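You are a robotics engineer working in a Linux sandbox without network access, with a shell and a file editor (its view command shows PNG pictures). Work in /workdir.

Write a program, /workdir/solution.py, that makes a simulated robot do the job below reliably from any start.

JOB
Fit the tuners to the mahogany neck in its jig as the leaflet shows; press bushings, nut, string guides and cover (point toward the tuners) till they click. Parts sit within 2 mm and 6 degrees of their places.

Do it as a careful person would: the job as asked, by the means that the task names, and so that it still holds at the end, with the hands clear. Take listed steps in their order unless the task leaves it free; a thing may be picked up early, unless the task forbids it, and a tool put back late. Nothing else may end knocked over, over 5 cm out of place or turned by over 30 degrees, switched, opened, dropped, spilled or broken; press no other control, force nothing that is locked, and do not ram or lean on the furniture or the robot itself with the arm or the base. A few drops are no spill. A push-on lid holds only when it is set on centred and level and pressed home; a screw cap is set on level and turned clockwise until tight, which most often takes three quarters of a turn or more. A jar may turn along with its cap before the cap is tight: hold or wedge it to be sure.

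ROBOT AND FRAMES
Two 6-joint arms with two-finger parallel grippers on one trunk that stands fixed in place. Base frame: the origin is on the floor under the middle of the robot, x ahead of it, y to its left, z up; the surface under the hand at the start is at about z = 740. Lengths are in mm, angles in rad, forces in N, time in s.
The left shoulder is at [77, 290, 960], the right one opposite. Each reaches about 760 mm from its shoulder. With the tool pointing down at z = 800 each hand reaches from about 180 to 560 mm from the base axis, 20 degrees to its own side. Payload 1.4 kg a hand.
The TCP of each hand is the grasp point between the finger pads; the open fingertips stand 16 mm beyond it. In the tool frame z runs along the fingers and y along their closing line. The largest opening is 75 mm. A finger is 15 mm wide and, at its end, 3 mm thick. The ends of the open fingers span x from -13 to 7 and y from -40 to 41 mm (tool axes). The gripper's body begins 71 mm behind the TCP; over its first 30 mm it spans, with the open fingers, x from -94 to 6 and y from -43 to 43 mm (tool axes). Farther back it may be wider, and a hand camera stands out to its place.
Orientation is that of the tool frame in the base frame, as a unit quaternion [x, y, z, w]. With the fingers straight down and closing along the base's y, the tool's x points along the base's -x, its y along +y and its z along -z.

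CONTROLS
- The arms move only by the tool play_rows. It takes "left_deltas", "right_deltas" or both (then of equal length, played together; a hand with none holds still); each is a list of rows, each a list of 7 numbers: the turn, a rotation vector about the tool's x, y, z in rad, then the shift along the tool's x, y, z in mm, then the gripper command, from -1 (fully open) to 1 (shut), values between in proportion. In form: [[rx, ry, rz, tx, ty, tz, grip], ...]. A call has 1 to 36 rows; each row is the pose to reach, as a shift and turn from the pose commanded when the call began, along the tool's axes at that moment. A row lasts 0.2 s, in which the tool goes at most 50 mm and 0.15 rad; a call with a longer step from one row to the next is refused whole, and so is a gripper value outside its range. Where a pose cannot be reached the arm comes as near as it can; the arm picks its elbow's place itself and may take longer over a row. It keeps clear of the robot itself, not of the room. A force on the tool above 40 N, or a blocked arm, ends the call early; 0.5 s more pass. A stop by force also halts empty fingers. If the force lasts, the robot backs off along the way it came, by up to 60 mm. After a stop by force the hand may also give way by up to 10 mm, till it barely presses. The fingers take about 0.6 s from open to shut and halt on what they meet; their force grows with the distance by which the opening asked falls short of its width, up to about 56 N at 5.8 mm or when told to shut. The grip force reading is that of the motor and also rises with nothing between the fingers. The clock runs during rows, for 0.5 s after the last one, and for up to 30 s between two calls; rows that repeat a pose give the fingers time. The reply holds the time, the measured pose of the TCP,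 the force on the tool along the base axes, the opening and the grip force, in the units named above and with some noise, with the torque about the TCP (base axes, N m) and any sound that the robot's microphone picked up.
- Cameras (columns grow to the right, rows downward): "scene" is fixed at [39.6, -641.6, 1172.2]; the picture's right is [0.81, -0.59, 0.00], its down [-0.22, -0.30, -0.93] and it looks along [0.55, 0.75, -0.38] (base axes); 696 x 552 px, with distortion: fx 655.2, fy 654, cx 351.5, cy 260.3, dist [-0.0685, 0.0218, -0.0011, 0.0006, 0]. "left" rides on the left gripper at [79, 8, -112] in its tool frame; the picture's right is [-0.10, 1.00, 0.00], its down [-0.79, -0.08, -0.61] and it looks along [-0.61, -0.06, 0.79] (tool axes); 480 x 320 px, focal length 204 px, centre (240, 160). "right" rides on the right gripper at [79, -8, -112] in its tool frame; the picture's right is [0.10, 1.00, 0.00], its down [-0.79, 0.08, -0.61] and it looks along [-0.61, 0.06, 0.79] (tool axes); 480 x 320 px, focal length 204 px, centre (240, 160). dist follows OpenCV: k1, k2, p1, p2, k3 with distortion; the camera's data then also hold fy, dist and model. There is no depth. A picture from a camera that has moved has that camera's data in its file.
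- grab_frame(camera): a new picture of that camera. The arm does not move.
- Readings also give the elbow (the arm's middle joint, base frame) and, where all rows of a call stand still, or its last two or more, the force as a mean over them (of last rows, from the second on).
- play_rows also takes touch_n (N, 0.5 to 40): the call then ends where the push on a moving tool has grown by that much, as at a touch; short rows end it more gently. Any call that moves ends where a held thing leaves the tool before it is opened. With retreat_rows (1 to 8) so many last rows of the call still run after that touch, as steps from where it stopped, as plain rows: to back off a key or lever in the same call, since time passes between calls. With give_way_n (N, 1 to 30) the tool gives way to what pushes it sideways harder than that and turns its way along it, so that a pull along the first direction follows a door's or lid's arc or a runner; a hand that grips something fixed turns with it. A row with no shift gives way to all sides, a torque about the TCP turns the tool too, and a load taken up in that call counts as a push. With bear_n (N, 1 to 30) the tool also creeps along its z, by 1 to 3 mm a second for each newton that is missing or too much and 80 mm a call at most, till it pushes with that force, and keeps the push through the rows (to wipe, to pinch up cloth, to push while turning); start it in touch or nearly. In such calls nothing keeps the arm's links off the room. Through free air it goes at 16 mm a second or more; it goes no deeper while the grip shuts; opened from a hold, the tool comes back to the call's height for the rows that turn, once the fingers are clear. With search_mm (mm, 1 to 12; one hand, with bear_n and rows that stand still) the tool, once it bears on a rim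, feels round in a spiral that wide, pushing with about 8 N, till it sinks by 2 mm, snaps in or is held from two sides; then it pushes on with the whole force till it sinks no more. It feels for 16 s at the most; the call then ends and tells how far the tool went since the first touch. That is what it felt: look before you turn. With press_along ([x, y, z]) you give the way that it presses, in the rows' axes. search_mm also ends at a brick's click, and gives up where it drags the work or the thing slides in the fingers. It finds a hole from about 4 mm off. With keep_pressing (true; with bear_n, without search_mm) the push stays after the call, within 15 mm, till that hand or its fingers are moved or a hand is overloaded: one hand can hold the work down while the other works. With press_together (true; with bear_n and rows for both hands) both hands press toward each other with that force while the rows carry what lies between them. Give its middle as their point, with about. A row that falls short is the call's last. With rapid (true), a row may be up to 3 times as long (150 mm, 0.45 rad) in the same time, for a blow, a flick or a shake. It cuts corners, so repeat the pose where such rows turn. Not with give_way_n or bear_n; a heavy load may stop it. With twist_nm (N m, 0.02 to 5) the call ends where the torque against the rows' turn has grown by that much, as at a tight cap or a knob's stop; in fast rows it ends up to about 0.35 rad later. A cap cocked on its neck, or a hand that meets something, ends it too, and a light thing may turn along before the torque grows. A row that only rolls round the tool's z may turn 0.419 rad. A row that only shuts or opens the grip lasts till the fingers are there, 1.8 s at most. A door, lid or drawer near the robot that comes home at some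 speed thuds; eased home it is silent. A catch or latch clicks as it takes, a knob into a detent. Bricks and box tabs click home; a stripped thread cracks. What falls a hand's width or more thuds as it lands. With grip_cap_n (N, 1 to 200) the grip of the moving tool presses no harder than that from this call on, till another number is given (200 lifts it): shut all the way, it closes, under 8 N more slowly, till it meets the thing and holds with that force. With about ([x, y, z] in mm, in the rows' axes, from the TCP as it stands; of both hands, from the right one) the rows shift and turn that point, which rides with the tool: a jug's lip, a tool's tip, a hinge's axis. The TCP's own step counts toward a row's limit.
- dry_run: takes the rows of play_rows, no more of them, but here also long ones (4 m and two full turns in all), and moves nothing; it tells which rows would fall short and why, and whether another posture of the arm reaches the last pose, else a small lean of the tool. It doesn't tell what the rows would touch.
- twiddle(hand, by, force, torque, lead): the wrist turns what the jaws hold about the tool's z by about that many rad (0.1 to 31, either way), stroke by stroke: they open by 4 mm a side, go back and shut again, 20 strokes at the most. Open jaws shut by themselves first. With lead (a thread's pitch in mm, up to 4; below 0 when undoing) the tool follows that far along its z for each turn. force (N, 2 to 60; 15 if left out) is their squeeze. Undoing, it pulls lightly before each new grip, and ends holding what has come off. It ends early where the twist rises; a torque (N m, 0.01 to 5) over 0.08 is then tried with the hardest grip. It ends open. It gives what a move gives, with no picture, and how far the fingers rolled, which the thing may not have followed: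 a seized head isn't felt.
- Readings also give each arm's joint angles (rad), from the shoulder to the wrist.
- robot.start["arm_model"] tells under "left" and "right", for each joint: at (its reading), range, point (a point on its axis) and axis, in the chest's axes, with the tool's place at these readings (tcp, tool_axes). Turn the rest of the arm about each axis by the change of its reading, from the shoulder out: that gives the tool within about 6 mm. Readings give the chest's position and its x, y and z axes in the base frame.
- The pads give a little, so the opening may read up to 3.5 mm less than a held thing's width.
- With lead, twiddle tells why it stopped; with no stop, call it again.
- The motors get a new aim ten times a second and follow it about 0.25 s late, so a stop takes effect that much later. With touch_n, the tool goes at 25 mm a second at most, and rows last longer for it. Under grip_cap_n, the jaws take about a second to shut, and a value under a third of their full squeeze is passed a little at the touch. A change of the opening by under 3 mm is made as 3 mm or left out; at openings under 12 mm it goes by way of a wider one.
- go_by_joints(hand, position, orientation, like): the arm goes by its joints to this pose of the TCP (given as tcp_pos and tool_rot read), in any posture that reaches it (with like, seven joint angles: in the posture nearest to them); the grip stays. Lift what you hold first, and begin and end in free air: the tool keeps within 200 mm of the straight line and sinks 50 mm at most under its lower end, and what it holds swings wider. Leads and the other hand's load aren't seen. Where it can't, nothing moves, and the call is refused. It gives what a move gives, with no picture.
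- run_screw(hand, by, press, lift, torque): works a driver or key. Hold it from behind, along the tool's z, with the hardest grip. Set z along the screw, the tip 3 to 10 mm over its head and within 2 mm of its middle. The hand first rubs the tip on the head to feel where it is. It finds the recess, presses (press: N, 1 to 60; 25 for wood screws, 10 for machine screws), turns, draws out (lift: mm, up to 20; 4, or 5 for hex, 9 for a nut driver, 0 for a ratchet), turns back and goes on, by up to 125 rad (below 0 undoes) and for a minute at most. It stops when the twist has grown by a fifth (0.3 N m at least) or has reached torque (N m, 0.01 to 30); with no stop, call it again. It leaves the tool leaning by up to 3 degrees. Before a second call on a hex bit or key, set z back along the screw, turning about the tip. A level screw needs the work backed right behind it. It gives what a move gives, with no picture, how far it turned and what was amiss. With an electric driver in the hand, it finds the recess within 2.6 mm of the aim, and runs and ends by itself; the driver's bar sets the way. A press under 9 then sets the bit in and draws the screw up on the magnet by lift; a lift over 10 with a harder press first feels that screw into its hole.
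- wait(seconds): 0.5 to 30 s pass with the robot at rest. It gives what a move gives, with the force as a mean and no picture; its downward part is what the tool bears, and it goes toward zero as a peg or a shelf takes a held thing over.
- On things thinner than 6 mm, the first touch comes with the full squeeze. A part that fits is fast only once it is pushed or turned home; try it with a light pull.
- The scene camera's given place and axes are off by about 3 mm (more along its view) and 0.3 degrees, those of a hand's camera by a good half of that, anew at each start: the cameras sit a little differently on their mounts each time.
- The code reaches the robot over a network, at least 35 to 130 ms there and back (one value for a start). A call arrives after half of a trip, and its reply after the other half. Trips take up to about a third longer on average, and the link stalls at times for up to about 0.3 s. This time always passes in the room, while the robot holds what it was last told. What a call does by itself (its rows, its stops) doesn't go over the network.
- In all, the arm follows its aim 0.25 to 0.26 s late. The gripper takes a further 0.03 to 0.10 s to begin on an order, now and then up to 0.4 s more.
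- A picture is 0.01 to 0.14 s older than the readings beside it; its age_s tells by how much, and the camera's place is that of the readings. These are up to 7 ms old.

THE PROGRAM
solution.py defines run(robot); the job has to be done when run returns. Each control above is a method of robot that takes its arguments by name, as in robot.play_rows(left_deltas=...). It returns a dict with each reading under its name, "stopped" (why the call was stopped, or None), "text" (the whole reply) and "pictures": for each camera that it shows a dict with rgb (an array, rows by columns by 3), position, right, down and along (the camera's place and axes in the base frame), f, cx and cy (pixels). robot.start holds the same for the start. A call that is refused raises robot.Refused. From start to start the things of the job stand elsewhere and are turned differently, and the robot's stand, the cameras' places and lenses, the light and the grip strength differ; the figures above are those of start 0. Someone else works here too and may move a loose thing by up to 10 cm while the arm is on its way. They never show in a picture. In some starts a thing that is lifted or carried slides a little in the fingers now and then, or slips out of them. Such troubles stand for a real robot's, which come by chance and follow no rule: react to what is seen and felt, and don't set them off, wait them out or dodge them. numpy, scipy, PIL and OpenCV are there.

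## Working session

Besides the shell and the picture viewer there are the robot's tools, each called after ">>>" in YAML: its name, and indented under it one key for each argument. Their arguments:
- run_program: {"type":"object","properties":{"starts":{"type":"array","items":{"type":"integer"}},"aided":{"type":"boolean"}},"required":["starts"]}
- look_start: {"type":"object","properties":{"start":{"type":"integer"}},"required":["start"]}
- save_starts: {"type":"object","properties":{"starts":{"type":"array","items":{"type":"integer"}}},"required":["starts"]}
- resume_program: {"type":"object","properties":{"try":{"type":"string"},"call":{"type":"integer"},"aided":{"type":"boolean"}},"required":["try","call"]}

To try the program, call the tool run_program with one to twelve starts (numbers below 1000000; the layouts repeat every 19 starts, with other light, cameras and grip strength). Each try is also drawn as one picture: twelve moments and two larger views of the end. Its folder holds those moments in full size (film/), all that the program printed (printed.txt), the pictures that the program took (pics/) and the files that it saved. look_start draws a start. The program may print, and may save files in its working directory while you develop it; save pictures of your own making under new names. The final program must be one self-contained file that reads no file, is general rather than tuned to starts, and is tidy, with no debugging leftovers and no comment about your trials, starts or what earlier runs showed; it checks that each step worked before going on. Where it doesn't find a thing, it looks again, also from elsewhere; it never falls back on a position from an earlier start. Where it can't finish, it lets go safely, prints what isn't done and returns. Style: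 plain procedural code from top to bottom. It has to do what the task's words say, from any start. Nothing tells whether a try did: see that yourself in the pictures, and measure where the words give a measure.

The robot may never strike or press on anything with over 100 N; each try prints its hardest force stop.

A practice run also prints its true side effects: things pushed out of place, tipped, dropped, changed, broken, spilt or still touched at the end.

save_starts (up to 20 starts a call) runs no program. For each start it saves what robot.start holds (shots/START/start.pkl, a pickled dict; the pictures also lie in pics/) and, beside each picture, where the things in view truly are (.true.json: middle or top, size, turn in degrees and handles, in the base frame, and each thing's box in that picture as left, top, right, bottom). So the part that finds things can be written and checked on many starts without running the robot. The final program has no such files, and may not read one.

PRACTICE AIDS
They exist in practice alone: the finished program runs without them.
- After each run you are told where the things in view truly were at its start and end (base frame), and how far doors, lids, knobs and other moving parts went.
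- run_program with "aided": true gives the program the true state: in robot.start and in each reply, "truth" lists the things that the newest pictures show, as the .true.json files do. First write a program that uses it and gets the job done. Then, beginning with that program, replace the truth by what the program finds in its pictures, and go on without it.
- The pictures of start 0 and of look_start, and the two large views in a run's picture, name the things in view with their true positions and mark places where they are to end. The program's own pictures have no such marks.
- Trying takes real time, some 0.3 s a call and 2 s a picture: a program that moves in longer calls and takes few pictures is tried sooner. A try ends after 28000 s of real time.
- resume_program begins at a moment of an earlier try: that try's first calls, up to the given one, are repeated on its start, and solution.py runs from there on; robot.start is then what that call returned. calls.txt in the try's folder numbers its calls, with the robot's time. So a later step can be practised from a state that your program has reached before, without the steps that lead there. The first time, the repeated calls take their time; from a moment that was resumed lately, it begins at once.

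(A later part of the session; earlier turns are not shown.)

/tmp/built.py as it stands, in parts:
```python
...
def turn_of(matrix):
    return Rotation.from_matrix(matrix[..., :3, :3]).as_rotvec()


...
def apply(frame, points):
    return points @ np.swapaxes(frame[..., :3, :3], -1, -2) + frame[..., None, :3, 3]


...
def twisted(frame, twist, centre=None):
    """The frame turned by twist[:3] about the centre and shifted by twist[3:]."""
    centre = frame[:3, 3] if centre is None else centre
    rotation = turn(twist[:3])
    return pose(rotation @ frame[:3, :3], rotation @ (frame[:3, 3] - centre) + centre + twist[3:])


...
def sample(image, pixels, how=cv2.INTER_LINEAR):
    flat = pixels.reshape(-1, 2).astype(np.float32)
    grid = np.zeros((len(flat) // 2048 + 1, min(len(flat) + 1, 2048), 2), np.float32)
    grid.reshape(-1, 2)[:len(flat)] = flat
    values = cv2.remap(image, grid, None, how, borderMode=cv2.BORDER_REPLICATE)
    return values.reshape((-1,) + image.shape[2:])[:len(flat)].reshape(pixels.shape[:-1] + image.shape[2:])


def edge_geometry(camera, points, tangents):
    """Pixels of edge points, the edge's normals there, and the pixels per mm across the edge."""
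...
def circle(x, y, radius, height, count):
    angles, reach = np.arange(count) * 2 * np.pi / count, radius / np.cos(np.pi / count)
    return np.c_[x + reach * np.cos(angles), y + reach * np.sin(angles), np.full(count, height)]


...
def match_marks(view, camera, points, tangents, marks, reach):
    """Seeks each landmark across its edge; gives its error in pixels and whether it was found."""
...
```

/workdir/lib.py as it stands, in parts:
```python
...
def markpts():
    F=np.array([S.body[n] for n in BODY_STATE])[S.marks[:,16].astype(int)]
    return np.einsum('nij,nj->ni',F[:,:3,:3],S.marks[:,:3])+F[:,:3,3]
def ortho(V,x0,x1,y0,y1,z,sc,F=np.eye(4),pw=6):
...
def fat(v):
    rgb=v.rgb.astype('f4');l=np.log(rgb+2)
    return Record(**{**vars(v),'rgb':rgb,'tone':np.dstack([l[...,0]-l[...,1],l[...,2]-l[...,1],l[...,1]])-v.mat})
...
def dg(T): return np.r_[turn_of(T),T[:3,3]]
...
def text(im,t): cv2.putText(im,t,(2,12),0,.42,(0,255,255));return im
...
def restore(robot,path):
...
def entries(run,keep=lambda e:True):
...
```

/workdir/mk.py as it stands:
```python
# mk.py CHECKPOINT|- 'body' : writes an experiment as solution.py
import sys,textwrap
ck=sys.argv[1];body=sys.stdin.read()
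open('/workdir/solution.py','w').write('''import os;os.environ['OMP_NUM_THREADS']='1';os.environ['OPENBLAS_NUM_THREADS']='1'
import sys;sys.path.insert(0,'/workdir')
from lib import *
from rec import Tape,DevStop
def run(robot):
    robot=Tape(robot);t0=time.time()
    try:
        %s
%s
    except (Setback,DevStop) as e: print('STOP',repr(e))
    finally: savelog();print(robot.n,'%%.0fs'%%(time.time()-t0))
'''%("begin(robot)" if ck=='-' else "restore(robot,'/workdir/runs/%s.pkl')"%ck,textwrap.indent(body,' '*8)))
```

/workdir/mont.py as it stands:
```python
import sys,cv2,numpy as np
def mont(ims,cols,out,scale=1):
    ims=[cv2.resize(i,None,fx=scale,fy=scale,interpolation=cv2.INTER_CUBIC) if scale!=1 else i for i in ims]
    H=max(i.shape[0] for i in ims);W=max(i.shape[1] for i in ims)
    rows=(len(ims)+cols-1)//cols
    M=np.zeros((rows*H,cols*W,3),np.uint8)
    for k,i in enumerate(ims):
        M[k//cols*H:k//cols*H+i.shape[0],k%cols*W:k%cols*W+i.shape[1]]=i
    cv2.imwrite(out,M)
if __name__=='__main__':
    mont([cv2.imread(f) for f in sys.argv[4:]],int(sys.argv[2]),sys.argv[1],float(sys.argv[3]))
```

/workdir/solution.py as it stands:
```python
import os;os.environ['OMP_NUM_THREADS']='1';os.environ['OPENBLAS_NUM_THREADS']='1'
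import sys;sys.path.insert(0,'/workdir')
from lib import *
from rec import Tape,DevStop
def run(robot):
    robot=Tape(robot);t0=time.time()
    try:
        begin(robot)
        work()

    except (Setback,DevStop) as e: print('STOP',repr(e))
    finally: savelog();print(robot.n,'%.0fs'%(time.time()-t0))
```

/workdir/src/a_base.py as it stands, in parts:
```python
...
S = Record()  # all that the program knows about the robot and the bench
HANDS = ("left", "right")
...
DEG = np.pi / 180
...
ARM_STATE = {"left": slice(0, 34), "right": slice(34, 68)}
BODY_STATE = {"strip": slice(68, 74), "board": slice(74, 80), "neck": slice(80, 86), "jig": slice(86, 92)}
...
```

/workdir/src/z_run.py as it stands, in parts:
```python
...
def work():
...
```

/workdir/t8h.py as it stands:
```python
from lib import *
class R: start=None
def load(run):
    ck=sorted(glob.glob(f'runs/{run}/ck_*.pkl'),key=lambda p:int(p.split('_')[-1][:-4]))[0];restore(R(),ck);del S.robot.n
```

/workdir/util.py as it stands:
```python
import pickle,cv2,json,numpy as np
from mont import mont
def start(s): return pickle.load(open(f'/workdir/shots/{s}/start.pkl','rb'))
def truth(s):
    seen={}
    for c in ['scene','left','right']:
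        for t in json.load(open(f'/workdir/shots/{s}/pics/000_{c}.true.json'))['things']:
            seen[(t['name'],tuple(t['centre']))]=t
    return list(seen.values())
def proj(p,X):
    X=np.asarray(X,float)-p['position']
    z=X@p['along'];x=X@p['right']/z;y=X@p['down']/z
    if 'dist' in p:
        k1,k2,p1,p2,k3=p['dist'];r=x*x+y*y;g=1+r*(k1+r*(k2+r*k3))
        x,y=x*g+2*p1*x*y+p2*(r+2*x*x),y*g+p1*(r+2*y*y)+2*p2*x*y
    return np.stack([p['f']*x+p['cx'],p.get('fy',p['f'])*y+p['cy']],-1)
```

View /workdir/v/a.png

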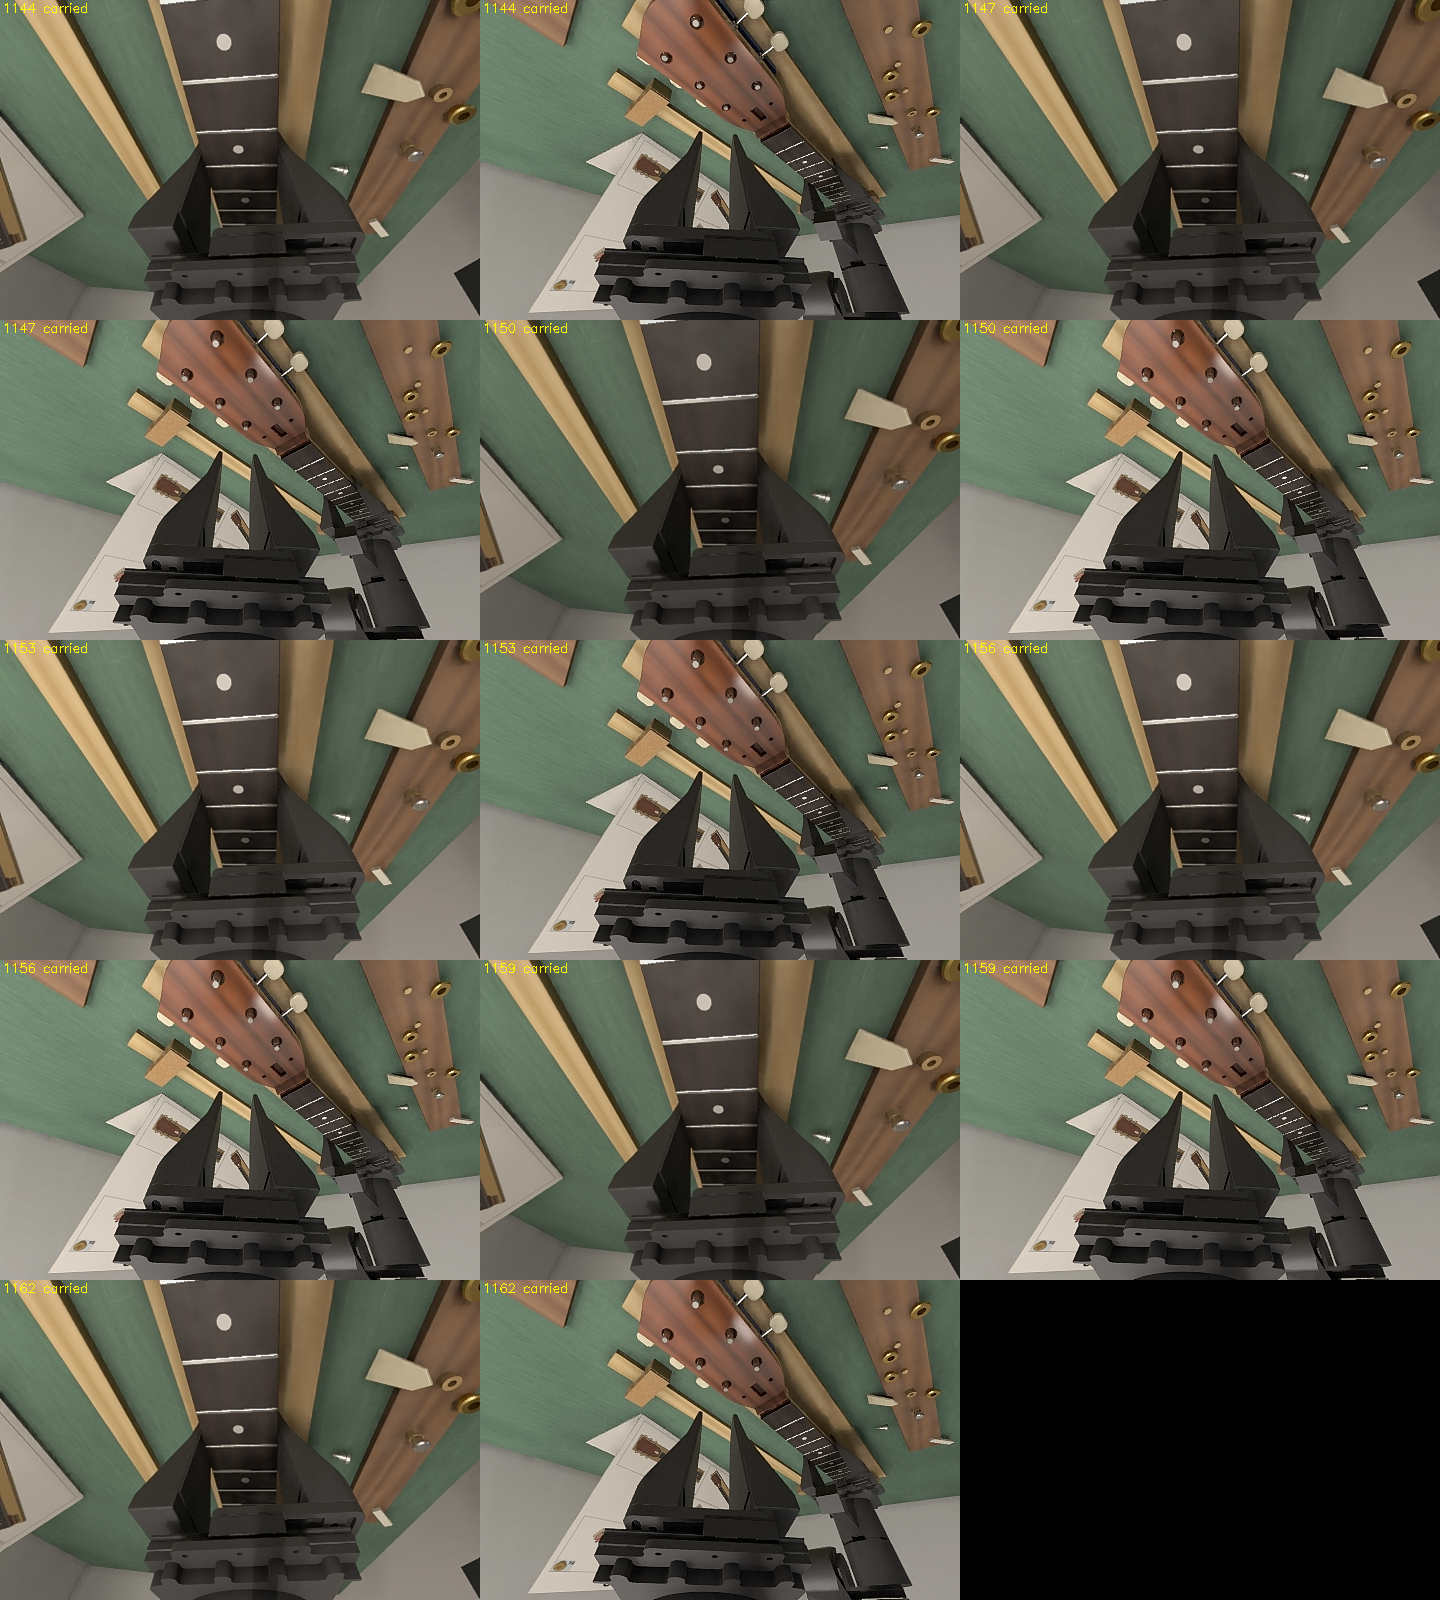

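```bash
cd /workdir && cat > t74.py <<'E'
# t74.py RUN what calls... : landmarks drawn on views
from t8h import *
run=sys.argv[1];load(run);calls=[int(a) for a in sys.argv[3:]];ims=[]
for e in entries(run,lambda e:e['what']==sys.argv[2] and e['call'] in calls):
    names=list(BODY_STATE)
    for v in e['views']:
        v=fat(v);m=S.marks;fr=np.array([e['body'][n] for n in names])[m[:,16].astype(int)]
        P=np.einsum('nij,nj->ni',fr[:,:3,:3],m[:,:3])+fr[:,:3,3];T=np.einsum('nij,nj->ni',fr[:,:3,:3],m[:,3:6])
        px,_,gain,d=edge_geometry(v.camera,P,T);out=np.cross(T,Z)
        ok=(d>30)&(d<480)&np.all((px>3)&(px<(476,316)),1)&(np.sum(gain*out,1)>.25)&(sample(v.mask,px,cv2.INTER_NEAREST)==0)&((m[:,15]==0)|(np.sum(out*(P-v.camera[:3,3]),1)>0))
        err,found=match_marks(v,v.camera,P[ok],T[ok],m[ok],np.full(ok.sum(),3.))
        im=cv2.resize(cv2.cvtColor(np.clip(v.rgb,0,255).astype(np.uint8),cv2.COLOR_RGB2BGR),None,fx=1.6,fy=1.6,interpolation=cv2.INTER_CUBIC)
        for p,a,f in zip(px[ok],err,found): cv2.circle(im,tuple(((p+.5)*1.6*16-8).astype(int)),20,(0,0,255) if not f else (0,255,0) if abs(a)<.7 else (0,255,255),-1,cv2.LINE_AA,4)
        ims.append(text(im,str(e['call'])))
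mont(ims,2,'v/a.png')
E
python t74.py 080_start103 carried 1132 1162 1192
```

```text
(no output)
```

View /workdir/v/a.png

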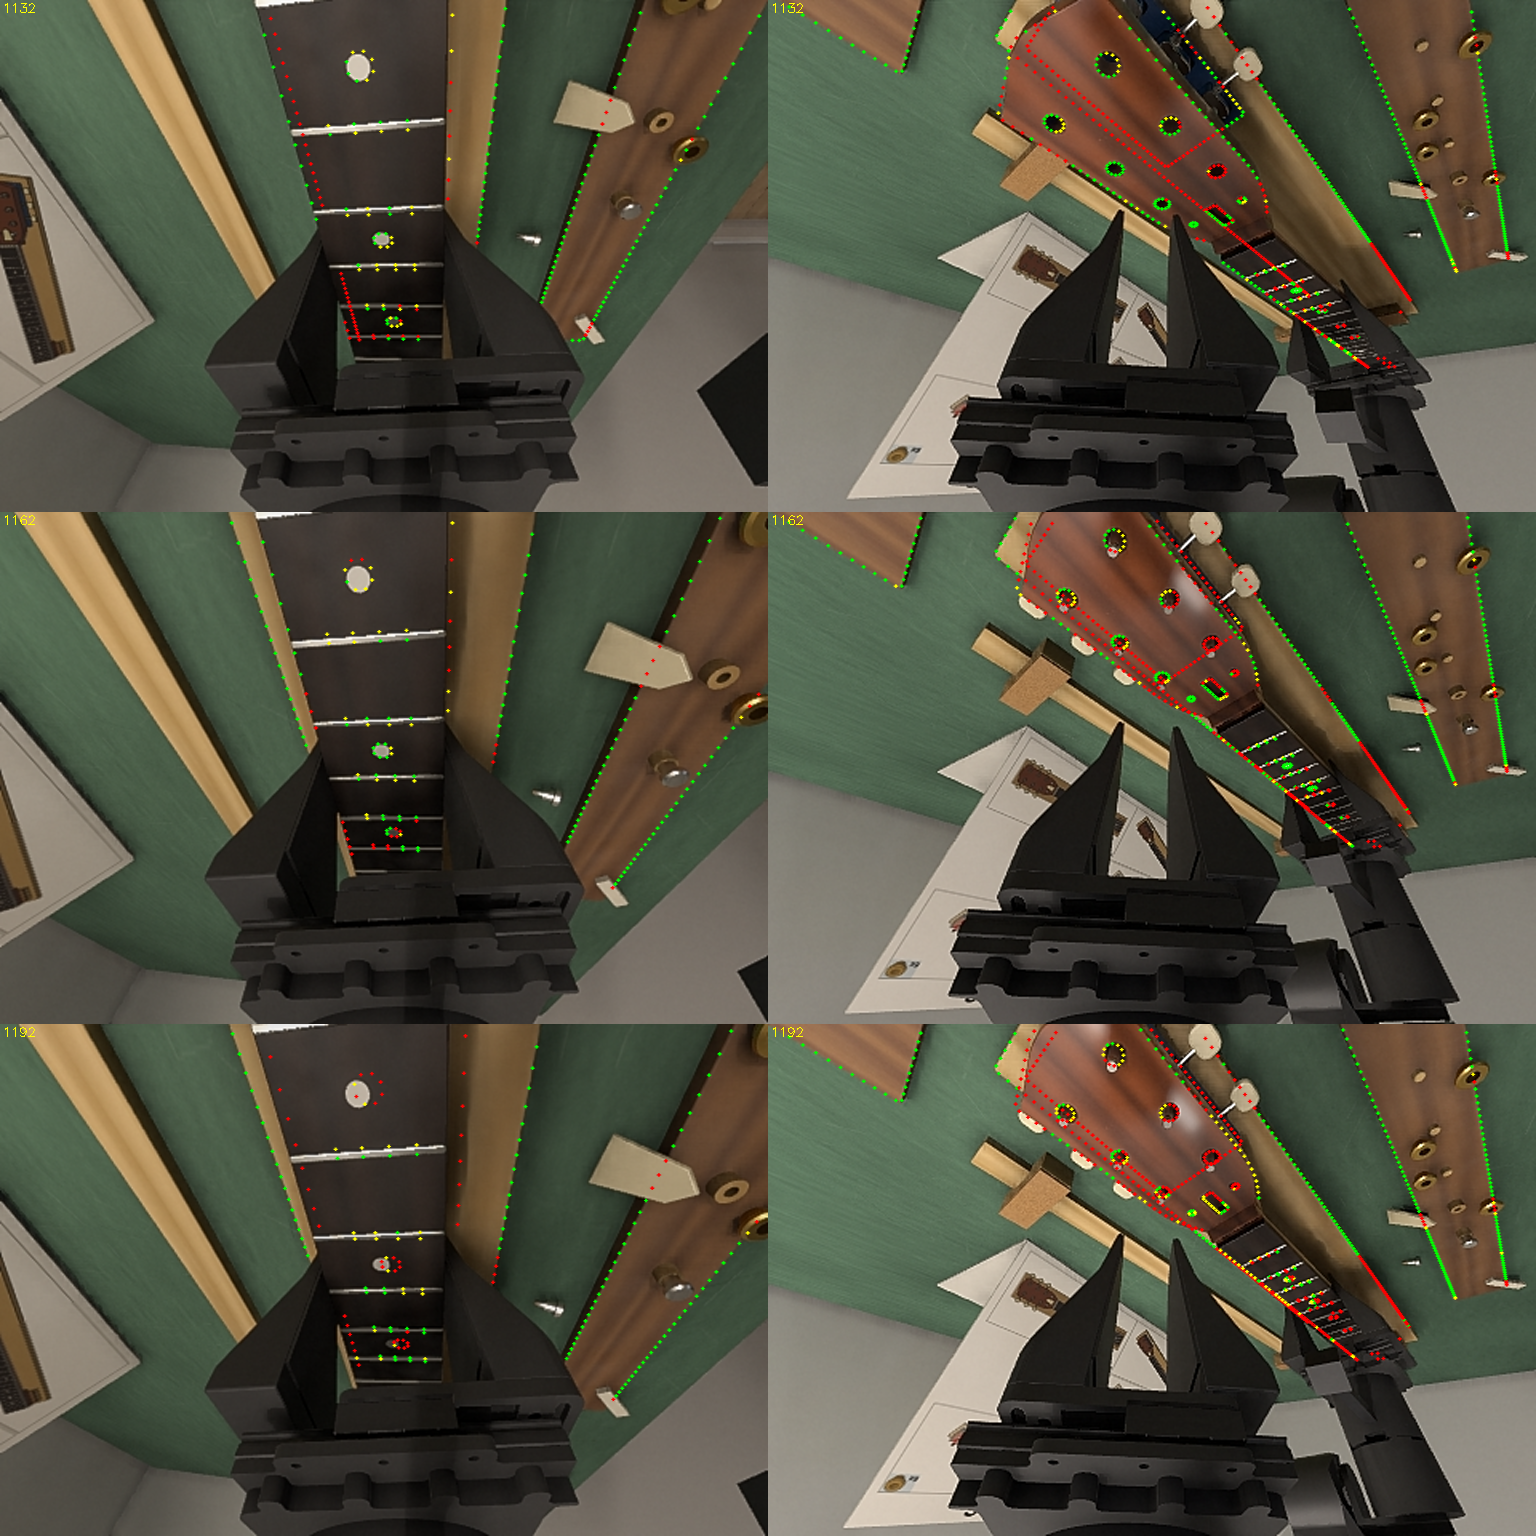

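```bash
cd /workdir && sed -n '/^def note/,/^def restore/p' lib.py | head -50; cat rec.py; ls runs/080_start103 | head -20; sed -n '/^def snap/,/^def /p' src/b_views.py; sed -n '/^def take_readings/,/^def /p' src/a_base.py
```

```text
def note(what,**k):
    if not hasattr(S.robot,'n'): return
    def sl(v):
        v=slim(v);v.maps=v.slopes=None;v.rgb=cv2.imencode('.png',v.rgb)[1];v.mask=cv2.imencode('.png',v.mask)[1];return v
    e=dict(what=what,call=S.robot.n,**k)
    if 'view' in e: e['view']=sl(e['view'])
    if 'views' in e: e['views']=[sl(v) for v in e['views']]
    for n in ('part',):
        if n in e and e[n] is not None: e[n]=Record(**vars(e[n]))
    if 'found' in e: e['found']=[Record(**vars(p)) for p in e['found']]
    if what not in('settle','nudge','press'): e['truth']=S.robot.truth;e['body']=dict(S.body)
    if what not in('settle','nudge','press'):
        with open('notes.pkls','ab') as o: pickle.dump(e,o)
    def f(x):
        if isinstance(x,np.ndarray) and x.shape==(6,): return str(np.r_[x[:3]/DEG,x[3:]].round(1))
        if isinstance(x,Record) and hasattr(x,'kind'): return '<%s %s t%.0f c%.2f e%.2f>'%(x.kind,x.frame[:3,3].round(1),tilt(x),getattr(x,'colour',0),getattr(x,'edges',0))
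        if isinstance(x,Record) and hasattr(x,'matches'): return 'm%d/%d'%(x.matches,x.neck_matches)
        if isinstance(x,Record): return ' '.join(f'{a}={f(b)}' for a,b in vars(x).items() if not (isinstance(b,np.ndarray) and b.ndim>1))
        if isinstance(x,list): return ','.join(map(f,x))
        if isinstance(x,float): return '%.2f'%x
        if isinstance(x,np.ndarray): return str(x.round(1))
        return str(x)
    with open('log.txt','a') as o: print(S.robot.n,what,*[f'{a}={f(b)}' for a,b in k.items()],file=o)
def checkpoint(name=None):
    d={k:v for k,v in vars(S).items() if k not in('robot','shapes','grips','obstacles','ground','footing','reply','seen')}
    pickle.dump(d,open(f'ck_{S.robot.n}.pkl','wb'));note('checkpoint',name=name)
def restore(robot,path):
# development: a stand-in for the robot that counts calls and keeps the truth
class DevStop(BaseException): pass
class Tape:
    def __init__(s,robot):
        s.r=robot;s.start=robot.start;s.Refused=robot.Refused;s.n=0;s.made=0;s.limit=3400;s.truth=robot.start.get('truth')
    def __getattr__(s,name):
        f=getattr(s.r,name)
        def g(**k):
            s.n+=1;s.made+=1
            if s.made>s.limit: raise DevStop
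            r=f(**k)
            if r.get('truth'): s.truth=r['truth']
            x=[l for l in r['text'].split('\n') if l and not l.startswith(('left_','right_','chest','time_s','left joints','right joints','head pan','truth','pictures'))]
            x=[l for l in x if not (l.startswith('stops so far'))]
            if name=='grab_frame': x=[l for l in x if 'heard' in l]
            if x and 'every row is in reach' not in x[0]:
                with open('log.txt','a') as o: print(s.n,'  >>',name,' | '.join(x)[:400],file=o)
            return r
        return g
calls.txt
ck_1010.pkl
ck_1080.pkl
ck_1090.pkl
ck_128.pkl
ck_409.pkl
ck_83.pkl
ck_913.pkl
ck_957.pkl
film
film.png
log.txt
notes.pkl
notes.pkls
pics
printed.txt
solution.py
def snap(hand):
    """A picture from a hand's camera, with colours as log ratios against the green mat."""
    arm, picture = S.arm[hand], call("grab_frame", camera=hand)["pictures"][hand]
    given = pose(turn(turn_of(np.c_[picture["right"], picture["down"], picture["along"]])), picture["position"])
    arm.pictures += 1
    arm.mount = twisted(arm.mount, twist_between(arm.mount, inverse(arm.reading) @ given) / arm.pictures)
    arm.reading = given @ inverse(arm.mount)
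    rgb = picture["rgb"].astype(np.float32)
    logs = np.log(rgb + 2)
    tone = np.dstack([logs[..., 0] - logs[..., 1], logs[..., 2] - logs[..., 1], logs[..., 1]])
    arm.mat = mat_tone(tone, arm.mat)
    camera = true_camera(hand, arm.reading, arm.angles, arm.slack)
    return Record(hand=hand, rgb=rgb, tone=tone - arm.mat, mat=arm.mat, mask=robot_mask(hand, camera), camera=camera,
                  matches=0, neck_matches=0)


def fit_fingers(hand, shots):
def take_readings(reply):
    for hand, arm in S.arm.items():
        angles = np.array(reply[hand + "_joint angles"])[JOINTS]
        change = angles - arm.angles
        arm.slack = np.clip(arm.slack + np.where(abs(change) > 0.0015, change, 0) / 0.003, -1, 1)
        if abs(change).max() > 0.0015:
            loosen(hand, 1 - 0.93 * np.exp(-length(change) / 0.3))
        arm.angles = angles
        arm.reading = pose(Rotation.from_quat(reply[hand + "_tool_rot"]).as_matrix(), reply[hand + "_tcp_pos"])
        arm.width = reply[hand + "_grip_width"]
        arm.force = np.array(reply[hand + "_ft_force"])


def forget():
```

```bash
cd /workdir && cat > t75.py <<'E'
from t8h import *
run=sys.argv[1];load(run);calls=[int(a) for a in sys.argv[2:]]
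m=S.marks[S.marks[:,16]==list(BODY_STATE).index('neck')]
def fit(v,f,free):
    for reach in (4,3,3,2,2):
        P=apply(f,m[:,:3]);T=m[:,3:6]@f[:3,:3].T
        px,_,gain,d=edge_geometry(v.camera,P,T);out=np.cross(T,Z)
        ok=(d>30)&(d<480)&np.all((px>3)&(px<(476,316)),1)&(np.sum(gain*out,1)>.25)&(sample(v.mask,px,cv2.INTER_NEAREST)==0)&((m[:,15]==0)|(np.sum(out*(P-v.camera[:3,3]),1)>0))
        err,found=match_marks(v,v.camera,P[ok],T[ok],m[ok],np.full(ok.sum(),float(reach)))
        J=np.c_[np.cross(P-f[:3,3],gain),gain][ok][found];err=err[found];st=np.zeros(6)
        pri=np.diag(1/np.array([.01,free,.005,2,2,2])**2)
        for _ in range(4):
            w=.15/(.3**2+(err-J@st)**2);st=np.linalg.solve(pri+J.T*w@J,J.T@(w*err))
        f=twisted(f,st)
    return f,np.sum(abs(err-J@st)<.7)
for e in entries(run,lambda e:e['what']=='carried' and e['call'] in calls):
    v=fat(e['views'][-1]);f0=e['body']['neck'];t=[t for t in e['truth'] if 'mahog' in t['name']][0]
    print(e['call'],'true',t['tilt'],'est %.1f'%(turn_of(f0)[1]/DEG),end=' | ')
    for r in range(-6,7,2):
        f=twisted(f0,np.r_[0,r*DEG-turn_of(f0)[1],0,0,0,0],f0[:3,3]+14*Z);print(r,':',fit(v,f,1e-5)[1],'->%.1f'%(turn_of(fit(v,f,.02)[0])[1]/DEG),end='  ')
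    print()
E
python t75.py 080_start103 1132 1135 1138 1141 1144 1150 1162 1180 1192; grep -m3 ' carried views=m[0-9/]*,' runs/080_start108/log.txt | cut -c1-30; python t75.py 080_start108 $(grep ' carried views=m[0-9/]*,' runs/080_start108/log.txt | head -7 | cut -d' ' -f1)
```

```text
1132 true 1 est 0.5 | -6 : 123 ->-1.6  -4 : 142 ->-1.5  -2 : 174 ->-1.4  0 : 158 ->-1.3  2 : 127 ->-1.3  4 : 104 ->-1.3  6 : 83 ->-1.3  
1135 true 2 est -0.1 | -6 : 145 ->-2.3  -4 : 167 ->-2.1  -2 : 168 ->-2.1  0 : 160 ->-2.1  2 : 125 ->-2.1  4 : 108 ->-2.0  6 : 86 ->-2.0  
1138 true 2 est 0.0 | -6 : 140 ->-1.8  -4 : 159 ->-1.7  -2 : 168 ->-1.7  0 : 162 ->-1.6  2 : 136 ->-1.7  4 : 106 ->-1.6  6 : 85 ->-1.5  
1141 true 2 est 0.6 | -6 : 127 ->-1.5  -4 : 140 ->-1.3  -2 : 157 ->-1.2  0 : 152 ->-1.2  2 : 137 ->-1.1  4 : 104 ->-1.1  6 : 89 ->-0.9  
1144 true 2 est 1.0 | -6 : 100 ->-1.4  -4 : 120 ->-1.4  -2 : 116 ->-1.3  0 : 124 ->-1.1  2 : 111 ->-0.9  4 : 100 ->-0.6  6 : 92 ->-0.1  
1150 true 2 est 0.9 | -6 : 111 ->-2.1  -4 : 121 ->-1.9  -2 : 125 ->-1.8  0 : 116 ->-1.7  2 : 106 ->-1.2  4 : 99 ->-0.8  6 : 81 ->-0.1  
1162 true 3 est 1.2 | -6 : 124 ->-2.8  -4 : 124 ->-2.6  -2 : 124 ->-2.4  0 : 119 ->-2.1  2 : 93 ->-1.8  4 : 93 ->-1.4  6 : 85 ->-0.8  
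1180 true 4 est 0.7 | -6 : 115 ->-3.3  -4 : 124 ->-3.1  -2 : 125 ->-2.8  0 : 118 ->-2.5  2 : 104 ->-2.1  4 : 87 ->-1.5  6 : 75 ->-0.7  
1192 true 4 est 0.1 | -6 : 117 ->-3.2  -4 : 125 ->-2.9  -2 : 117 ->-2.7  0 : 112 ->-2.6  2 : 92 ->-2.2  4 : 77 ->-1.5  6 : 64 ->-1.2  
531 carried views=m120/38,m343
534 carried views=m127/47,m346
537 carried views=m126/48,m298
531 true 0 est 0.1 | -6 : 51 ->-0.1  -4 : 73 ->-0.1  -2 : 120 ->-0.1  0 : 150 ->-0.1  2 : 112 ->-0.1  4 : 73 ->-0.1  6 : 61 ->-0.1  
534 true 0 est 0.2 | -6 : 56 ->0.2  -4 : 81 ->0.2  -2 : 118 ->0.2  0 : 158 ->0.2  2 : 128 ->0.2  4 : 83 ->0.3  6 : 58 ->0.3  
537 true 0 est 0.4 | -6 : 67 ->0.3  -4 : 83 ->0.3  -2 : 122 ->0.3  0 : 149 ->0.3  2 : 128 ->0.3  4 : 89 ->0.3  6 : 66 ->0.3  
540 true 1 est -0.0 | -6 : 59 ->-0.1  -4 : 90 ->-0.1  -2 : 136 ->-0.0  0 : 155 ->-0.0  2 : 129 ->-0.0  4 : 89 ->-0.0  6 : 71 ->0.1  
543 true 1 est 0.1 | -6 : 64 ->-0.1  -4 : 94 ->-0.1  -2 : 145 ->-0.1  0 : 169 ->-0.1  2 : 130 ->-0.0  4 : 96 ->-0.0  6 : 76 ->-0.0  
546 true 1 est -0.3 | -6 : 66 ->-0.7  -4 : 98 ->-0.7  -2 : 149 ->-0.7  0 : 158 ->-0.7  2 : 121 ->-0.7  4 : 88 ->-0.7  6 : 69 ->-0.6  
549 true 1 est -0.3 | -6 : 61 ->-0.6  -4 : 98 ->-0.6  -2 : 140 ->-0.5  0 : 155 ->-0.5  2 : 120 ->-0.5  4 : 83 ->-0.5  6 : 59 ->-0.4  
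```

```bash
cd /workdir && cat >> t75.py <<'E'
E
sed -e '/^for e in entries/,$d' t75.py > t76.py; cat >> t76.py <<'E'
for e in entries(run,lambda e:e['what']=='carried'):
    if e['call']>calls[0] if calls else 0: break
    f0=e['body']['neck'];t=[t for t in e['truth'] if 'mahog' in t['name']][0]
    print(e['call'],'T%d'%t['tilt'],'E%.1f'%(turn_of(f0)[1]/DEG),*['%.1f(%d)'%((lambda a:(turn_of(a[0])[1]/DEG,a[1]))(fit(fat(v),f0,.05))) for v in e['views']],end=' | ')
print()
E
python t76.py 080_start103 1200;  python t76.py 080_start108 570; python t76.py 080_start111 900;  python t76.py 080_start136 900; sed -n '/^def loosen/,/^def /p;/^REMAINDER/p' src/a_base.py
```

```text
1120 T0 E-0.0 0.9(58) | 1122 T0 E0.8 0.7(60) | 1124 T1 E2.3 1.8(56) | 1126 T1 E0.2 -0.4(56) | 1128 T1 E1.0 -0.1(54) | 1132 T1 E0.5 -0.0(54) -1.3(162) | 1135 T2 E-0.1 -1.0(52) -2.2(175) | 1138 T2 E0.0 -0.6(53) -1.7(167) | 1141 T2 E0.6 -0.4(41) -1.2(152) | 1144 T2 E1.0 -0.5(49) -1.4(120) | 1147 T2 E1.0 -0.8(43) -1.5(132) | 1150 T2 E0.9 -1.3(43) -1.8(124) | 1153 T2 E1.0 -1.3(50) -1.7(127) | 1156 T3 E1.0 -1.2(50) -1.8(118) | 1159 T3 E1.0 -1.6(47) -2.2(115) | 1162 T3 E1.2 -1.9(43) -2.4(121) | 1165 T4 E0.7 -2.2(42) -2.7(137) | 1168 T4 E0.7 -3.0(41) -2.7(123) | 1171 T4 E0.9 -1.5(48) -2.7(122) | 1174 T4 E0.7 -3.0(41) -3.0(121) | 1177 T4 E0.7 -3.2(42) -2.8(122) | 1180 T4 E0.7 -2.4(39) -3.0(119) | 1183 T4 E0.7 -3.2(48) -2.9(126) | 1186 T4 E0.3 -3.1(46) -3.1(126) | 1189 T4 E0.1 -3.1(28) -2.7(120) | 1192 T4 E0.1 -2.9(28) -2.9(122) | 1195 T5 E-0.8 -3.1(24) -3.8(122) | 1198 T5 E-0.9 -3.9(19) -3.8(120) | 
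519 T0 E0.1 -0.2(44) | 521 T0 E0.0 -0.5(46) | 523 T2 E1.8 1.4(49) | 525 T0 E0.2 -0.2(51) | 527 T0 E0.6 -0.1(46) | 531 T0 E0.1 -0.8(43) -0.1(148) | 534 T0 E0.2 -0.4(47) 0.2(159) | 537 T0 E0.4 -0.5(48) 0.3(152) | 540 T1 E-0.0 -0.9(50) -0.0(153) | 543 T1 E0.1 -0.7(45) -0.0(168) | 546 T1 E-0.3 -1.2(48) -0.7(163) | 549 T1 E-0.3 -1.0(50) -0.5(160) | 552 T0 E0.3 -0.5(50) 0.2(159) | 555 T0 E0.4 -0.4(50) 0.1(152) | 558 T0 E0.0 0.3(45) -0.2(156) | 561 T0 E0.0 -0.3(47) -0.1(159) | 564 T1 E-0.9 -1.5(47) -1.2(163) | 567 T0 E0.0 -0.1(54) -0.1(150) | 570 T0 E-0.1 -0.3(45) -0.3(155) | 
483 T0 E0.0 0.1(73) | 486 T0 E0.1 -0.0(70) | 488 T1 E-1.6 -1.1(70) | 525 T0 E0.4 0.1(58) | 528 T0 E0.3 0.0(59) | 531 T2 E2.1 2.0(60) | 533 T1 E-0.1 -0.6(57) | 535 T0 E-0.1 -0.0(60) | 539 T0 E-0.3 -0.2(59) -0.0(176) | 542 T1 E-0.8 -0.7(61) -0.5(175) | 545 T0 E-0.0 0.9(58) 0.1(157) | 548 T1 E0.6 0.8(58) 0.6(195) | 551 T1 E1.1 1.9(58) 1.1(182) | 554 T1 E0.9 1.9(58) 1.1(179) | 557 T1 E0.5 0.6(59) 0.6(174) | 560 T1 E0.2 1.3(60) 0.4(174) | 563 T0 E0.1 1.0(58) 0.1(164) | 566 T0 E0.1 1.1(58) 0.3(166) | 569 T0 E0.2 0.6(57) 0.3(164) | 572 T0 E0.3 1.3(54) 0.4(169) | 637 T0 E-0.5 0.6(53) | 639 T0 E-0.2 0.6(52) | 643 T0 E-0.0 0.6(51) 0.3(160) | 646 T1 E0.7 0.9(48) 0.9(167) | 
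440 T0 E0.4 0.1(52) | 442 T0 E0.2 0.5(51) | 444 T1 E1.3 1.5(58) | 446 T0 E-0.2 0.3(53) | 448 T0 E0.9 0.9(54) | 452 T0 E0.5 0.2(53) -0.2(154) | 455 T1 E-0.1 -0.6(54) -0.6(151) | 458 T1 E-0.1 -0.6(53) -0.9(176) | 461 T1 E-0.1 -0.5(55) -0.9(170) | 464 T0 E0.5 0.3(47) 0.3(170) | 467 T0 E0.1 -0.1(55) -0.6(149) | 470 T0 E-0.0 0.4(45) -0.5(136) | 473 T0 E0.3 0.3(46) 0.1(132) | 
REMAINDER = np.array([0.002] * 3 + [0.45] * 3)
def loosen(hand, amount):
    """Forgets this share of the remainder in the arm's error."""
    part = slice(ARM_STATE[hand].stop - 6, ARM_STATE[hand].stop)
    keep = np.sqrt(max(1 - amount, 0))
    S.state[part] *= keep
    S.spread[part] *= keep
    S.spread[:, part] *= keep
    S.spread[part, part] += np.diag(amount * REMAINDER**2)


def call(control, **arguments):
```

```bash
cd /workdir && cat > t77.py <<'E'
from t8h import *
np.set_printoptions(linewidth=200,suppress=True,precision=4)
for ck in ('080_start103/ck_83','080_start103/ck_1090',sorted(glob.glob('runs/080_start108/ck_*'))[0][5:-4]):
    restore(R(),f'runs/{ck}.pkl');print(ck,np.linalg.eigvalsh(S.spread)[:3])
    for n,p in BODY_STATE.items(): print(' ',n,np.sqrt(np.diag(S.spread)[p]),dg(S.body[n]).round(2) )
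    for h in HANDS: print(' ',h,S.state[ARM_STATE[h]].round(3))
E
python t77.py; sed -n '/^def error_modes/,/^def loosen/p' src/a_base.py
```

```text
080_start103/ck_83 [0. 0. 0.]
  strip [0.     0.     0.0005 0.1156 0.2707 0.01  ] [  -0.      0.      0.01 -133.79  192.04   -0.  ]
  board [0.     0.     0.0012 0.1947 0.1383 0.01  ] [  -0.     -0.      0.05   -0.85 -193.84   -0.  ]
  neck [0.002  0.005  0.006  2.1426 1.5001 1.1226] [  0.    -0.    -0.01 125.42  12.01 763.93]
  jig [0. 0. 0. 0. 0. 0.] [ 0.  0. -0.  0. -0.  0.]
  left [-0.006  0.005 -0.003 -0.023 -0.027 -0.043  0.     0.001  0.005  0.016 -0.003 -0.001  0.    -0.001 -0.001 -0.001  0.    -0.001  0.     0.265 -0.064  0.881  0.003 -0.01   0.002 -6.006  1.065  3.137
  0.    -0.001 -0.001 -0.019  0.002  0.346]
  right [ 0.     0.004  0.004  0.016 -0.001  0.054  0.     0.001  0.006  0.017 -0.003 -0.001 -0.    -0.    -0.001 -0.001  0.001  0.     0.     0.285  1.6    0.472 -0.001 -0.01   0.     6.006 -1.065  2.518
 -0.    -0.    -0.    -0.006 -0.001  0.004]
080_start103/ck_1090 [0. 0. 0.]
  strip [0.     0.     0.0004 0.0868 0.131  0.0099] [   0.      0.      0.01 -133.83  192.14   -0.  ]
  board [0.     0.     0.0005 0.1217 0.0958 0.0099] [  -0.     -0.      0.05   -0.88 -193.78    0.  ]
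  neck [0.0003 0.001  0.0005 0.0872 0.1144 0.0579] [  0.    -0.    -0.01 125.94  12.12 764.35]
  jig [0.     0.     0.0006 0.1257 0.1543 0.    ] [ 0.    0.    0.    0.24 -0.05  0.  ]
  left [-0.005  0.01   0.003 -0.029 -0.024 -0.043  0.     0.     0.006  0.022 -0.002 -0.001 -0.    -0.001 -0.    -0.001  0.002 -0.     0.001  0.122 -0.226 -0.991  0.004 -0.01   0.002 -5.926  0.771  3.525
 -0.    -0.    -0.    -0.001 -0.     0.001]
  right [-0.001  0.005  0.005  0.014 -0.001  0.053  0.     0.001  0.006  0.014 -0.003 -0.001  0.    -0.    -0.001 -0.001  0.001  0.004  0.     1.047  2.05  -0.492 -0.001 -0.014 -0.     5.926 -0.771  0.492
 -0.001  0.001 -0.001  0.069 -0.182 -0.387]
080_start108/ck_1079 [0. 0. 0.]
  strip [0.     0.     0.0004 0.0816 0.1402 0.0099] [   0.     -0.      0.   -130.13  188.03   -0.  ]
  board [0.     0.     0.0006 0.1376 0.0928 0.0099] [  -0.      0.      0.      3.17 -187.22    0.  ]
  neck [0.0005 0.0016 0.0015 0.534  0.4732 0.0954] [  0.    -0.    -0.     0.48   2.66 770.34]
  jig [0.     0.     0.0014 0.5405 0.4662 0.    ] [ 0.    0.    0.   -0.39  0.38 -0.  ]
  left [ 0.     0.013  0.01   0.05  -0.005  0.063  0.001 -0.     0.004  0.022 -0.003 -0.001 -0.    -0.    -0.001 -0.     0.003 -0.003 -0.001 -1.35  -0.831 -0.095  0.001 -0.02  -0.     6.535  1.559 -0.062
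  0.     0.     0.    -0.001 -0.002 -0.001]
  right [ 0.002  0.01  -0.002 -0.     0.008 -0.006  0.001  0.     0.006  0.016 -0.003 -0.001 -0.    -0.001 -0.    -0.001  0.001 -0.001 -0.    -1.105 -0.275  0.641  0.001 -0.016  0.001 -6.535 -1.559  0.893
 -0.    -0.    -0.001 -0.174 -0.15   0.001]
def error_modes(hand, reading, angles, slack):
    """How each of the arm's errors turns and shifts the tool, as twists about the read TCP."""
    axes, points, _ = joint_axes(hand, angles)
    rotation, centre = reading[:3, :3], reading[:3, 3]
    joints = np.c_[axes, np.cross(axes, centre - points)].T
    wrist = centre + rotation @ WRIST
    places = np.array([(points[1] + points[2]) / 2, (points[2] + points[3]) / 2, (points[3] + wrist) / 2,
                       wrist + 20 * rotation[:, 2], centre + rotation @ [-35, 0, -90]])
    weights = -9.81e-3 * np.outer([1.2, 1.0, 0.45, 0.4, 0.7], Z)
    torques = [np.cross(places[k - 1:] - points[k], weights[k - 1:]).sum(0) @ axes[k] for k in range(1, 5)]
    foot = np.eye(6)
    foot[3:, :3] = np.cross(np.eye(3), centre - points[0]).T
    return np.c_[joints, joints[:, 1:5] * torques, joints * slack, np.kron(np.eye(2), rotation), foot, np.eye(6)]


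def true_camera(hand, reading, angles, slack):
    """Where the hand's camera is in the bench frame when the arm reads like this."""
    twist = error_modes(hand, reading, angles, slack) @ S.state[ARM_STATE[hand]]
    return shifted(twisted(reading @ S.arm[hand].mount, twist, reading[:3, 3]), -S.origin)


def tool_pose(hand):
    arm = S.arm[hand]
    return true_camera(hand, arm.reading, arm.angles, arm.slack) @ arm.tool_in_camera


def reading_for(hand, tool):
    """What the arm has to read for its tool to be truly at this pose."""
    arm, reading = S.arm[hand], shifted(tool, S.origin)
    for _ in range(3):
        angles = joint_angles(hand, reading)
        angles = np.where(np.isnan(angles), arm.angles, angles)
        slack = np.clip(arm.slack + (angles - arm.angles) / 0.003, -1, 1)
        reading = reading @ inverse(true_camera(hand, reading, angles, slack) @ arm.tool_in_camera) @ tool
    return reading


def loosen(hand, amount):
```

```bash
cd /workdir && sed -e '/^for e in entries/,$d' t75.py > t78.py; cat >> t78.py <<'E'
np.set_printoptions(linewidth=200,suppress=True,precision=1)
pts=np.array([[0,0,14.],[0,130,26],[0,255,26]]);k=0
for e in entries(run,lambda e:e['what']=='carried' and len(e['views'])==2):
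    k+=1
    if k>calls[0]: break
    f0=e['body']['neck'];t=[t for t in e['truth'] if 'mahog' in t['name']][0]
    L,Rr=[apply(fit(fat(v),f0,.05)[0],pts)-apply(f0,pts) for v in e['views']]
    print(e['call'],'L-E',*L,'R-E',*Rr)
E
python t78.py 080_start103 8; python t78.py 080_start108 3;python t78.py 080_start136 3; python t78.py 080_start111 3;  cat runs/080_start103/pics/*_left.json 2>/dev/null | head -c 600; ls runs/080_start103/pics | head -3
```

```text
1132 L-E [ 1.   0.2 -2.5] [ 0.8  0.2 -1.8] [ 0.7  0.2 -1.1] R-E [ 0.7  0.6 -1.4] [ 0.4  0.5 -1.1] [ 0.6  0.5 -0.8]
1135 L-E [ 0.9  0.6 -2.5] [ 0.6  0.5 -1.6] [ 0.5  0.5 -0.8] R-E [ 1.1  0.8 -2.1] [ 0.4  0.7 -1. ] [ 0.   0.7 -0. ]
1138 L-E [ 1.   0.6 -2.7] [ 0.7  0.6 -1.7] [ 0.4  0.6 -0.7] R-E [ 0.8  0.6 -1.7] [ 0.4  0.5 -1. ] [ 0.3  0.5 -0.4]
1141 L-E [ 1.2  0.8 -3.3] [ 0.7  0.7 -2.1] [ 0.4  0.7 -0.9] R-E [ 1.1  0.8 -2.2] [ 0.5  0.7 -1.3] [ 0.2  0.7 -0.3]
1144 L-E [ 1.   1.1 -3.2] [ 0.6  0.9 -2.1] [ 0.5  0.9 -1. ] R-E [ 1.2  0.9 -2.9] [ 0.4  0.7 -1.5] [ 0.   0.7 -0.3]
1147 L-E [ 1.   0.9 -3.6] [ 0.5  0.8 -2.3] [ 0.4  0.8 -1.1] R-E [ 1.2  0.8 -2.7] [ 0.4  0.7 -1.4] [ 0.2  0.7 -0. ]
1150 L-E [ 0.9  0.9 -3.7] [ 0.4  0.8 -2.4] [ 0.4  0.8 -1.1] R-E [ 1.2  0.8 -2.9] [ 0.4  0.7 -1.4] [0.2 0.7 0.1]
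1153 L-E [ 0.9  1.1 -3.3] [ 0.4  1.  -2.2] [ 0.4  1.  -1.1] R-E [ 1.   0.6 -2.4] [ 0.2  0.5 -1.1] [0.1 0.5 0. ]
531 L-E [ 0.2 -0.1 -1.3] [ 0.4 -0.2 -0.8] [ 0.8 -0.2 -0.3] R-E [-0.5 -0.3  0.5] [ 0.  -0.3 -0.1] [ 0.6 -0.3 -0.6]
534 L-E [ 0.1  0.1 -1.2] [ 0.2  0.  -0.7] [ 0.4  0.  -0.3] R-E [-0.7 -0.4  0.6] [-0.1 -0.3  0. ] [ 0.5 -0.3 -0.5]
537 L-E [ 0.1  0.1 -1.2] [ 0.1  0.1 -0.7] [ 0.3  0.1 -0.3] R-E [-0.8 -0.5  0.8] [-0.3 -0.4  0.2] [ 0.3 -0.4 -0.4]
452 L-E [ 1.  -0.6 -2.2] [ 0.8 -0.6 -1.7] [ 0.7 -0.7 -1.1] R-E [ 0.1  0.1 -0.2] [ 0.1  0.1 -0.2] [ 0.2  0.1 -0.3]
455 L-E [ 0.8  0.7 -1.6] [ 0.6  0.7 -1.2] [ 0.4  0.7 -0.8] R-E [ 0.3  0.2 -0.4] [ 0.2  0.2 -0.5] [ 0.3  0.2 -0.6]
458 L-E [ 0.5  0.7 -2.3] [ 0.4  0.7 -1.7] [ 0.4  0.7 -1. ] R-E [ 0.5  0.4 -0.9] [ 0.3  0.4 -0.8] [ 0.3  0.4 -0.7]
539 L-E [ 0.8  0.5 -1.6] [ 0.7  0.5 -1.1] [ 0.5  0.5 -0.7] R-E [-0.6 -0.3  0.6] [-0.3 -0.2  0.3] [-0.1 -0.2  0. ]
542 L-E [ 0.8  0.2 -1. ] [ 0.6  0.2 -0.6] [ 0.4  0.2 -0.2] R-E [-0.6 -0.3  0.5] [-0.4 -0.2  0.2] [-0.3 -0.2 -0.1]
545 L-E [ 0.5  0.3 -0.2] [ 0.4  0.3 -0. ] [0.1 0.3 0.1] R-E [-0.3 -0.2  0.4] [-0.1 -0.1  0.1] [ 0.1 -0.1 -0.2]
{"position": [221.3, 265.4, 1097.5], "right": [0.0994, 0.995, 0.0083], "down": [0.7836, -0.0834, 0.6157], "along": [0.6134, -0.0547, -0.7879], "f": 204.0, "cx": 240.0, "cy": 160.0, "age_s": 0.04}{"position": [266.3, 94.9, 1003.0], "right": [0.7497, 0.6613, 0.0237], "down": [0.3323, -0.4073, 0.8506], "along": [0.5722, -0.6299, -0.5252], "f": 204.0, "cx": 240.0, "cy": 160.0, "age_s": 0.034}{"position": [266.3, 94.9, 1003.0], "right": [0.7499, 0.6611, 0.0236], "down": [0.3321, -0.4071, 0.8508], "along": [0.5721, -0.6303, -0.5248], "f": 204.0, "cx": 240.0, "cy": 160.0, "age_s": 0.044}{"position": 000_left.json
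000_left.png
000_right.json
```

```bash
cd /workdir && python mk.py 080_start103/ck_1090 <<'E'
import lib,copy
def dump(tag,v):
    d={k:x for k,x in vars(S).items() if k not in('robot','shapes','grips','obstacles','ground','footing','reply','seen','parts')}
    pickle.dump((tag,robot.n,d,v),open('steps.pkls','ab'))
old=lib.locate
def loc(v,w):
    if S.arm['left'].held and S.arm['left'].held.kind=='neck':
        dump('pre',v);r=old(v,w);dump('post',None)
        if robot.n>1165: raise DevStop
        return r
    return old(v,w)
lib.locate=loc
work()
E
```

```text
(no output)
```

>>> resume_program:
  try: "runs/080_start103"
  call: 1090
  aided: true

```text
start 103: the program ran to its end; ended at 1463 s after 76 calls; force stops 0; side effects: tn neck is still touched; picture: runs/081_start103/film.png
truly, at the start (base frame, mm): mahogany neck middle [520.0, 231.0, 777.0], turned -91.0 degrees; bass side tuner middle [242.0, -202.0, 762.0], turned 14.0 degrees; bass side tuner middle [330.0, -279.0, 767.0], turned -101.0 degrees; bass side tuner middle [550.0, -129.0, 758.0], turned -74.0 degrees; treble side tuner middle [323.0, -180.0, 767.0], turned 8.0 degrees; treble side tuner middle [408.0, -267.0, 767.0], turned 46.0 degrees; treble side tuner middle [519.0, -284.0, 767.0], turned -175.0 degrees; tuner bushing middle [273.0, 174.0, 753.0], turned 101.0 degrees; tuner bushing middle [278.0, -17.0, 753.0], turned 31.0 degrees; tuner bushing middle [268.0, 140.0, 753.0], turned -176.0 degrees; tuner bushing middle [238.0, 100.0, 753.0], turned -116.0 degrees; tuner bushing middle [253.0, -92.0, 746.0], turned 68.0 degrees; tuner bushing middle [238.0, 243.0, 753.0], turned -8.0 degrees; bone nut middle [235.0, 412.0, 751.0], turned 159.0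 degrees; truss rod cover middle [287.0, 221.0, 751.0], turned 172.0 degrees; string guide middle [258.0, 275.0, 758.0], turned -90.0 degrees
truly, at the end (base frame, mm): mahogany neck middle [392.0, 222.0, 785.0], turned -90.0 degrees; bass side tuner middle [428.0, 21.0, 777.0], turned -89.0 degrees; bass side tuner middle [428.0, -19.0, 777.0], turned -89.0 degrees; bass side tuner middle [428.0, -59.0, 777.0], turned -90.0 degrees; treble side tuner middle [357.0, -59.0, 777.0], turned 89.0 degrees; treble side tuner middle [357.0, -19.0, 777.0], turned 90.0 degrees; treble side tuner middle [356.0, 21.0, 777.0], turned 90.0 degrees; tuner bushing middle [273.0, 174.0, 753.0], turned 101.0 degrees; tuner bushing middle [278.0, -17.0, 753.0], turned 31.0 degrees; tuner bushing middle [268.0, 140.0, 753.0], turned -176.0 degrees; tuner bushing middle [238.0, 100.0, 753.0], turned -116.0 degrees; tuner bushing middle [253.0, -92.0, 746.0], turned 68.0 degrees; tuner bushing middle [238.0, 243.0, 753.0], turned -8.0 degrees; bone nut middle [235.0, 412.0, 751.0], turned 159.0 degrees; truss rod cover middle [287.0, 221.0, 751.0], turned 173.0 degrees; string guide middle [258.0, 275.0, 758.0], turned -90.0 degrees
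STOP DevStop()
1166 43s
```

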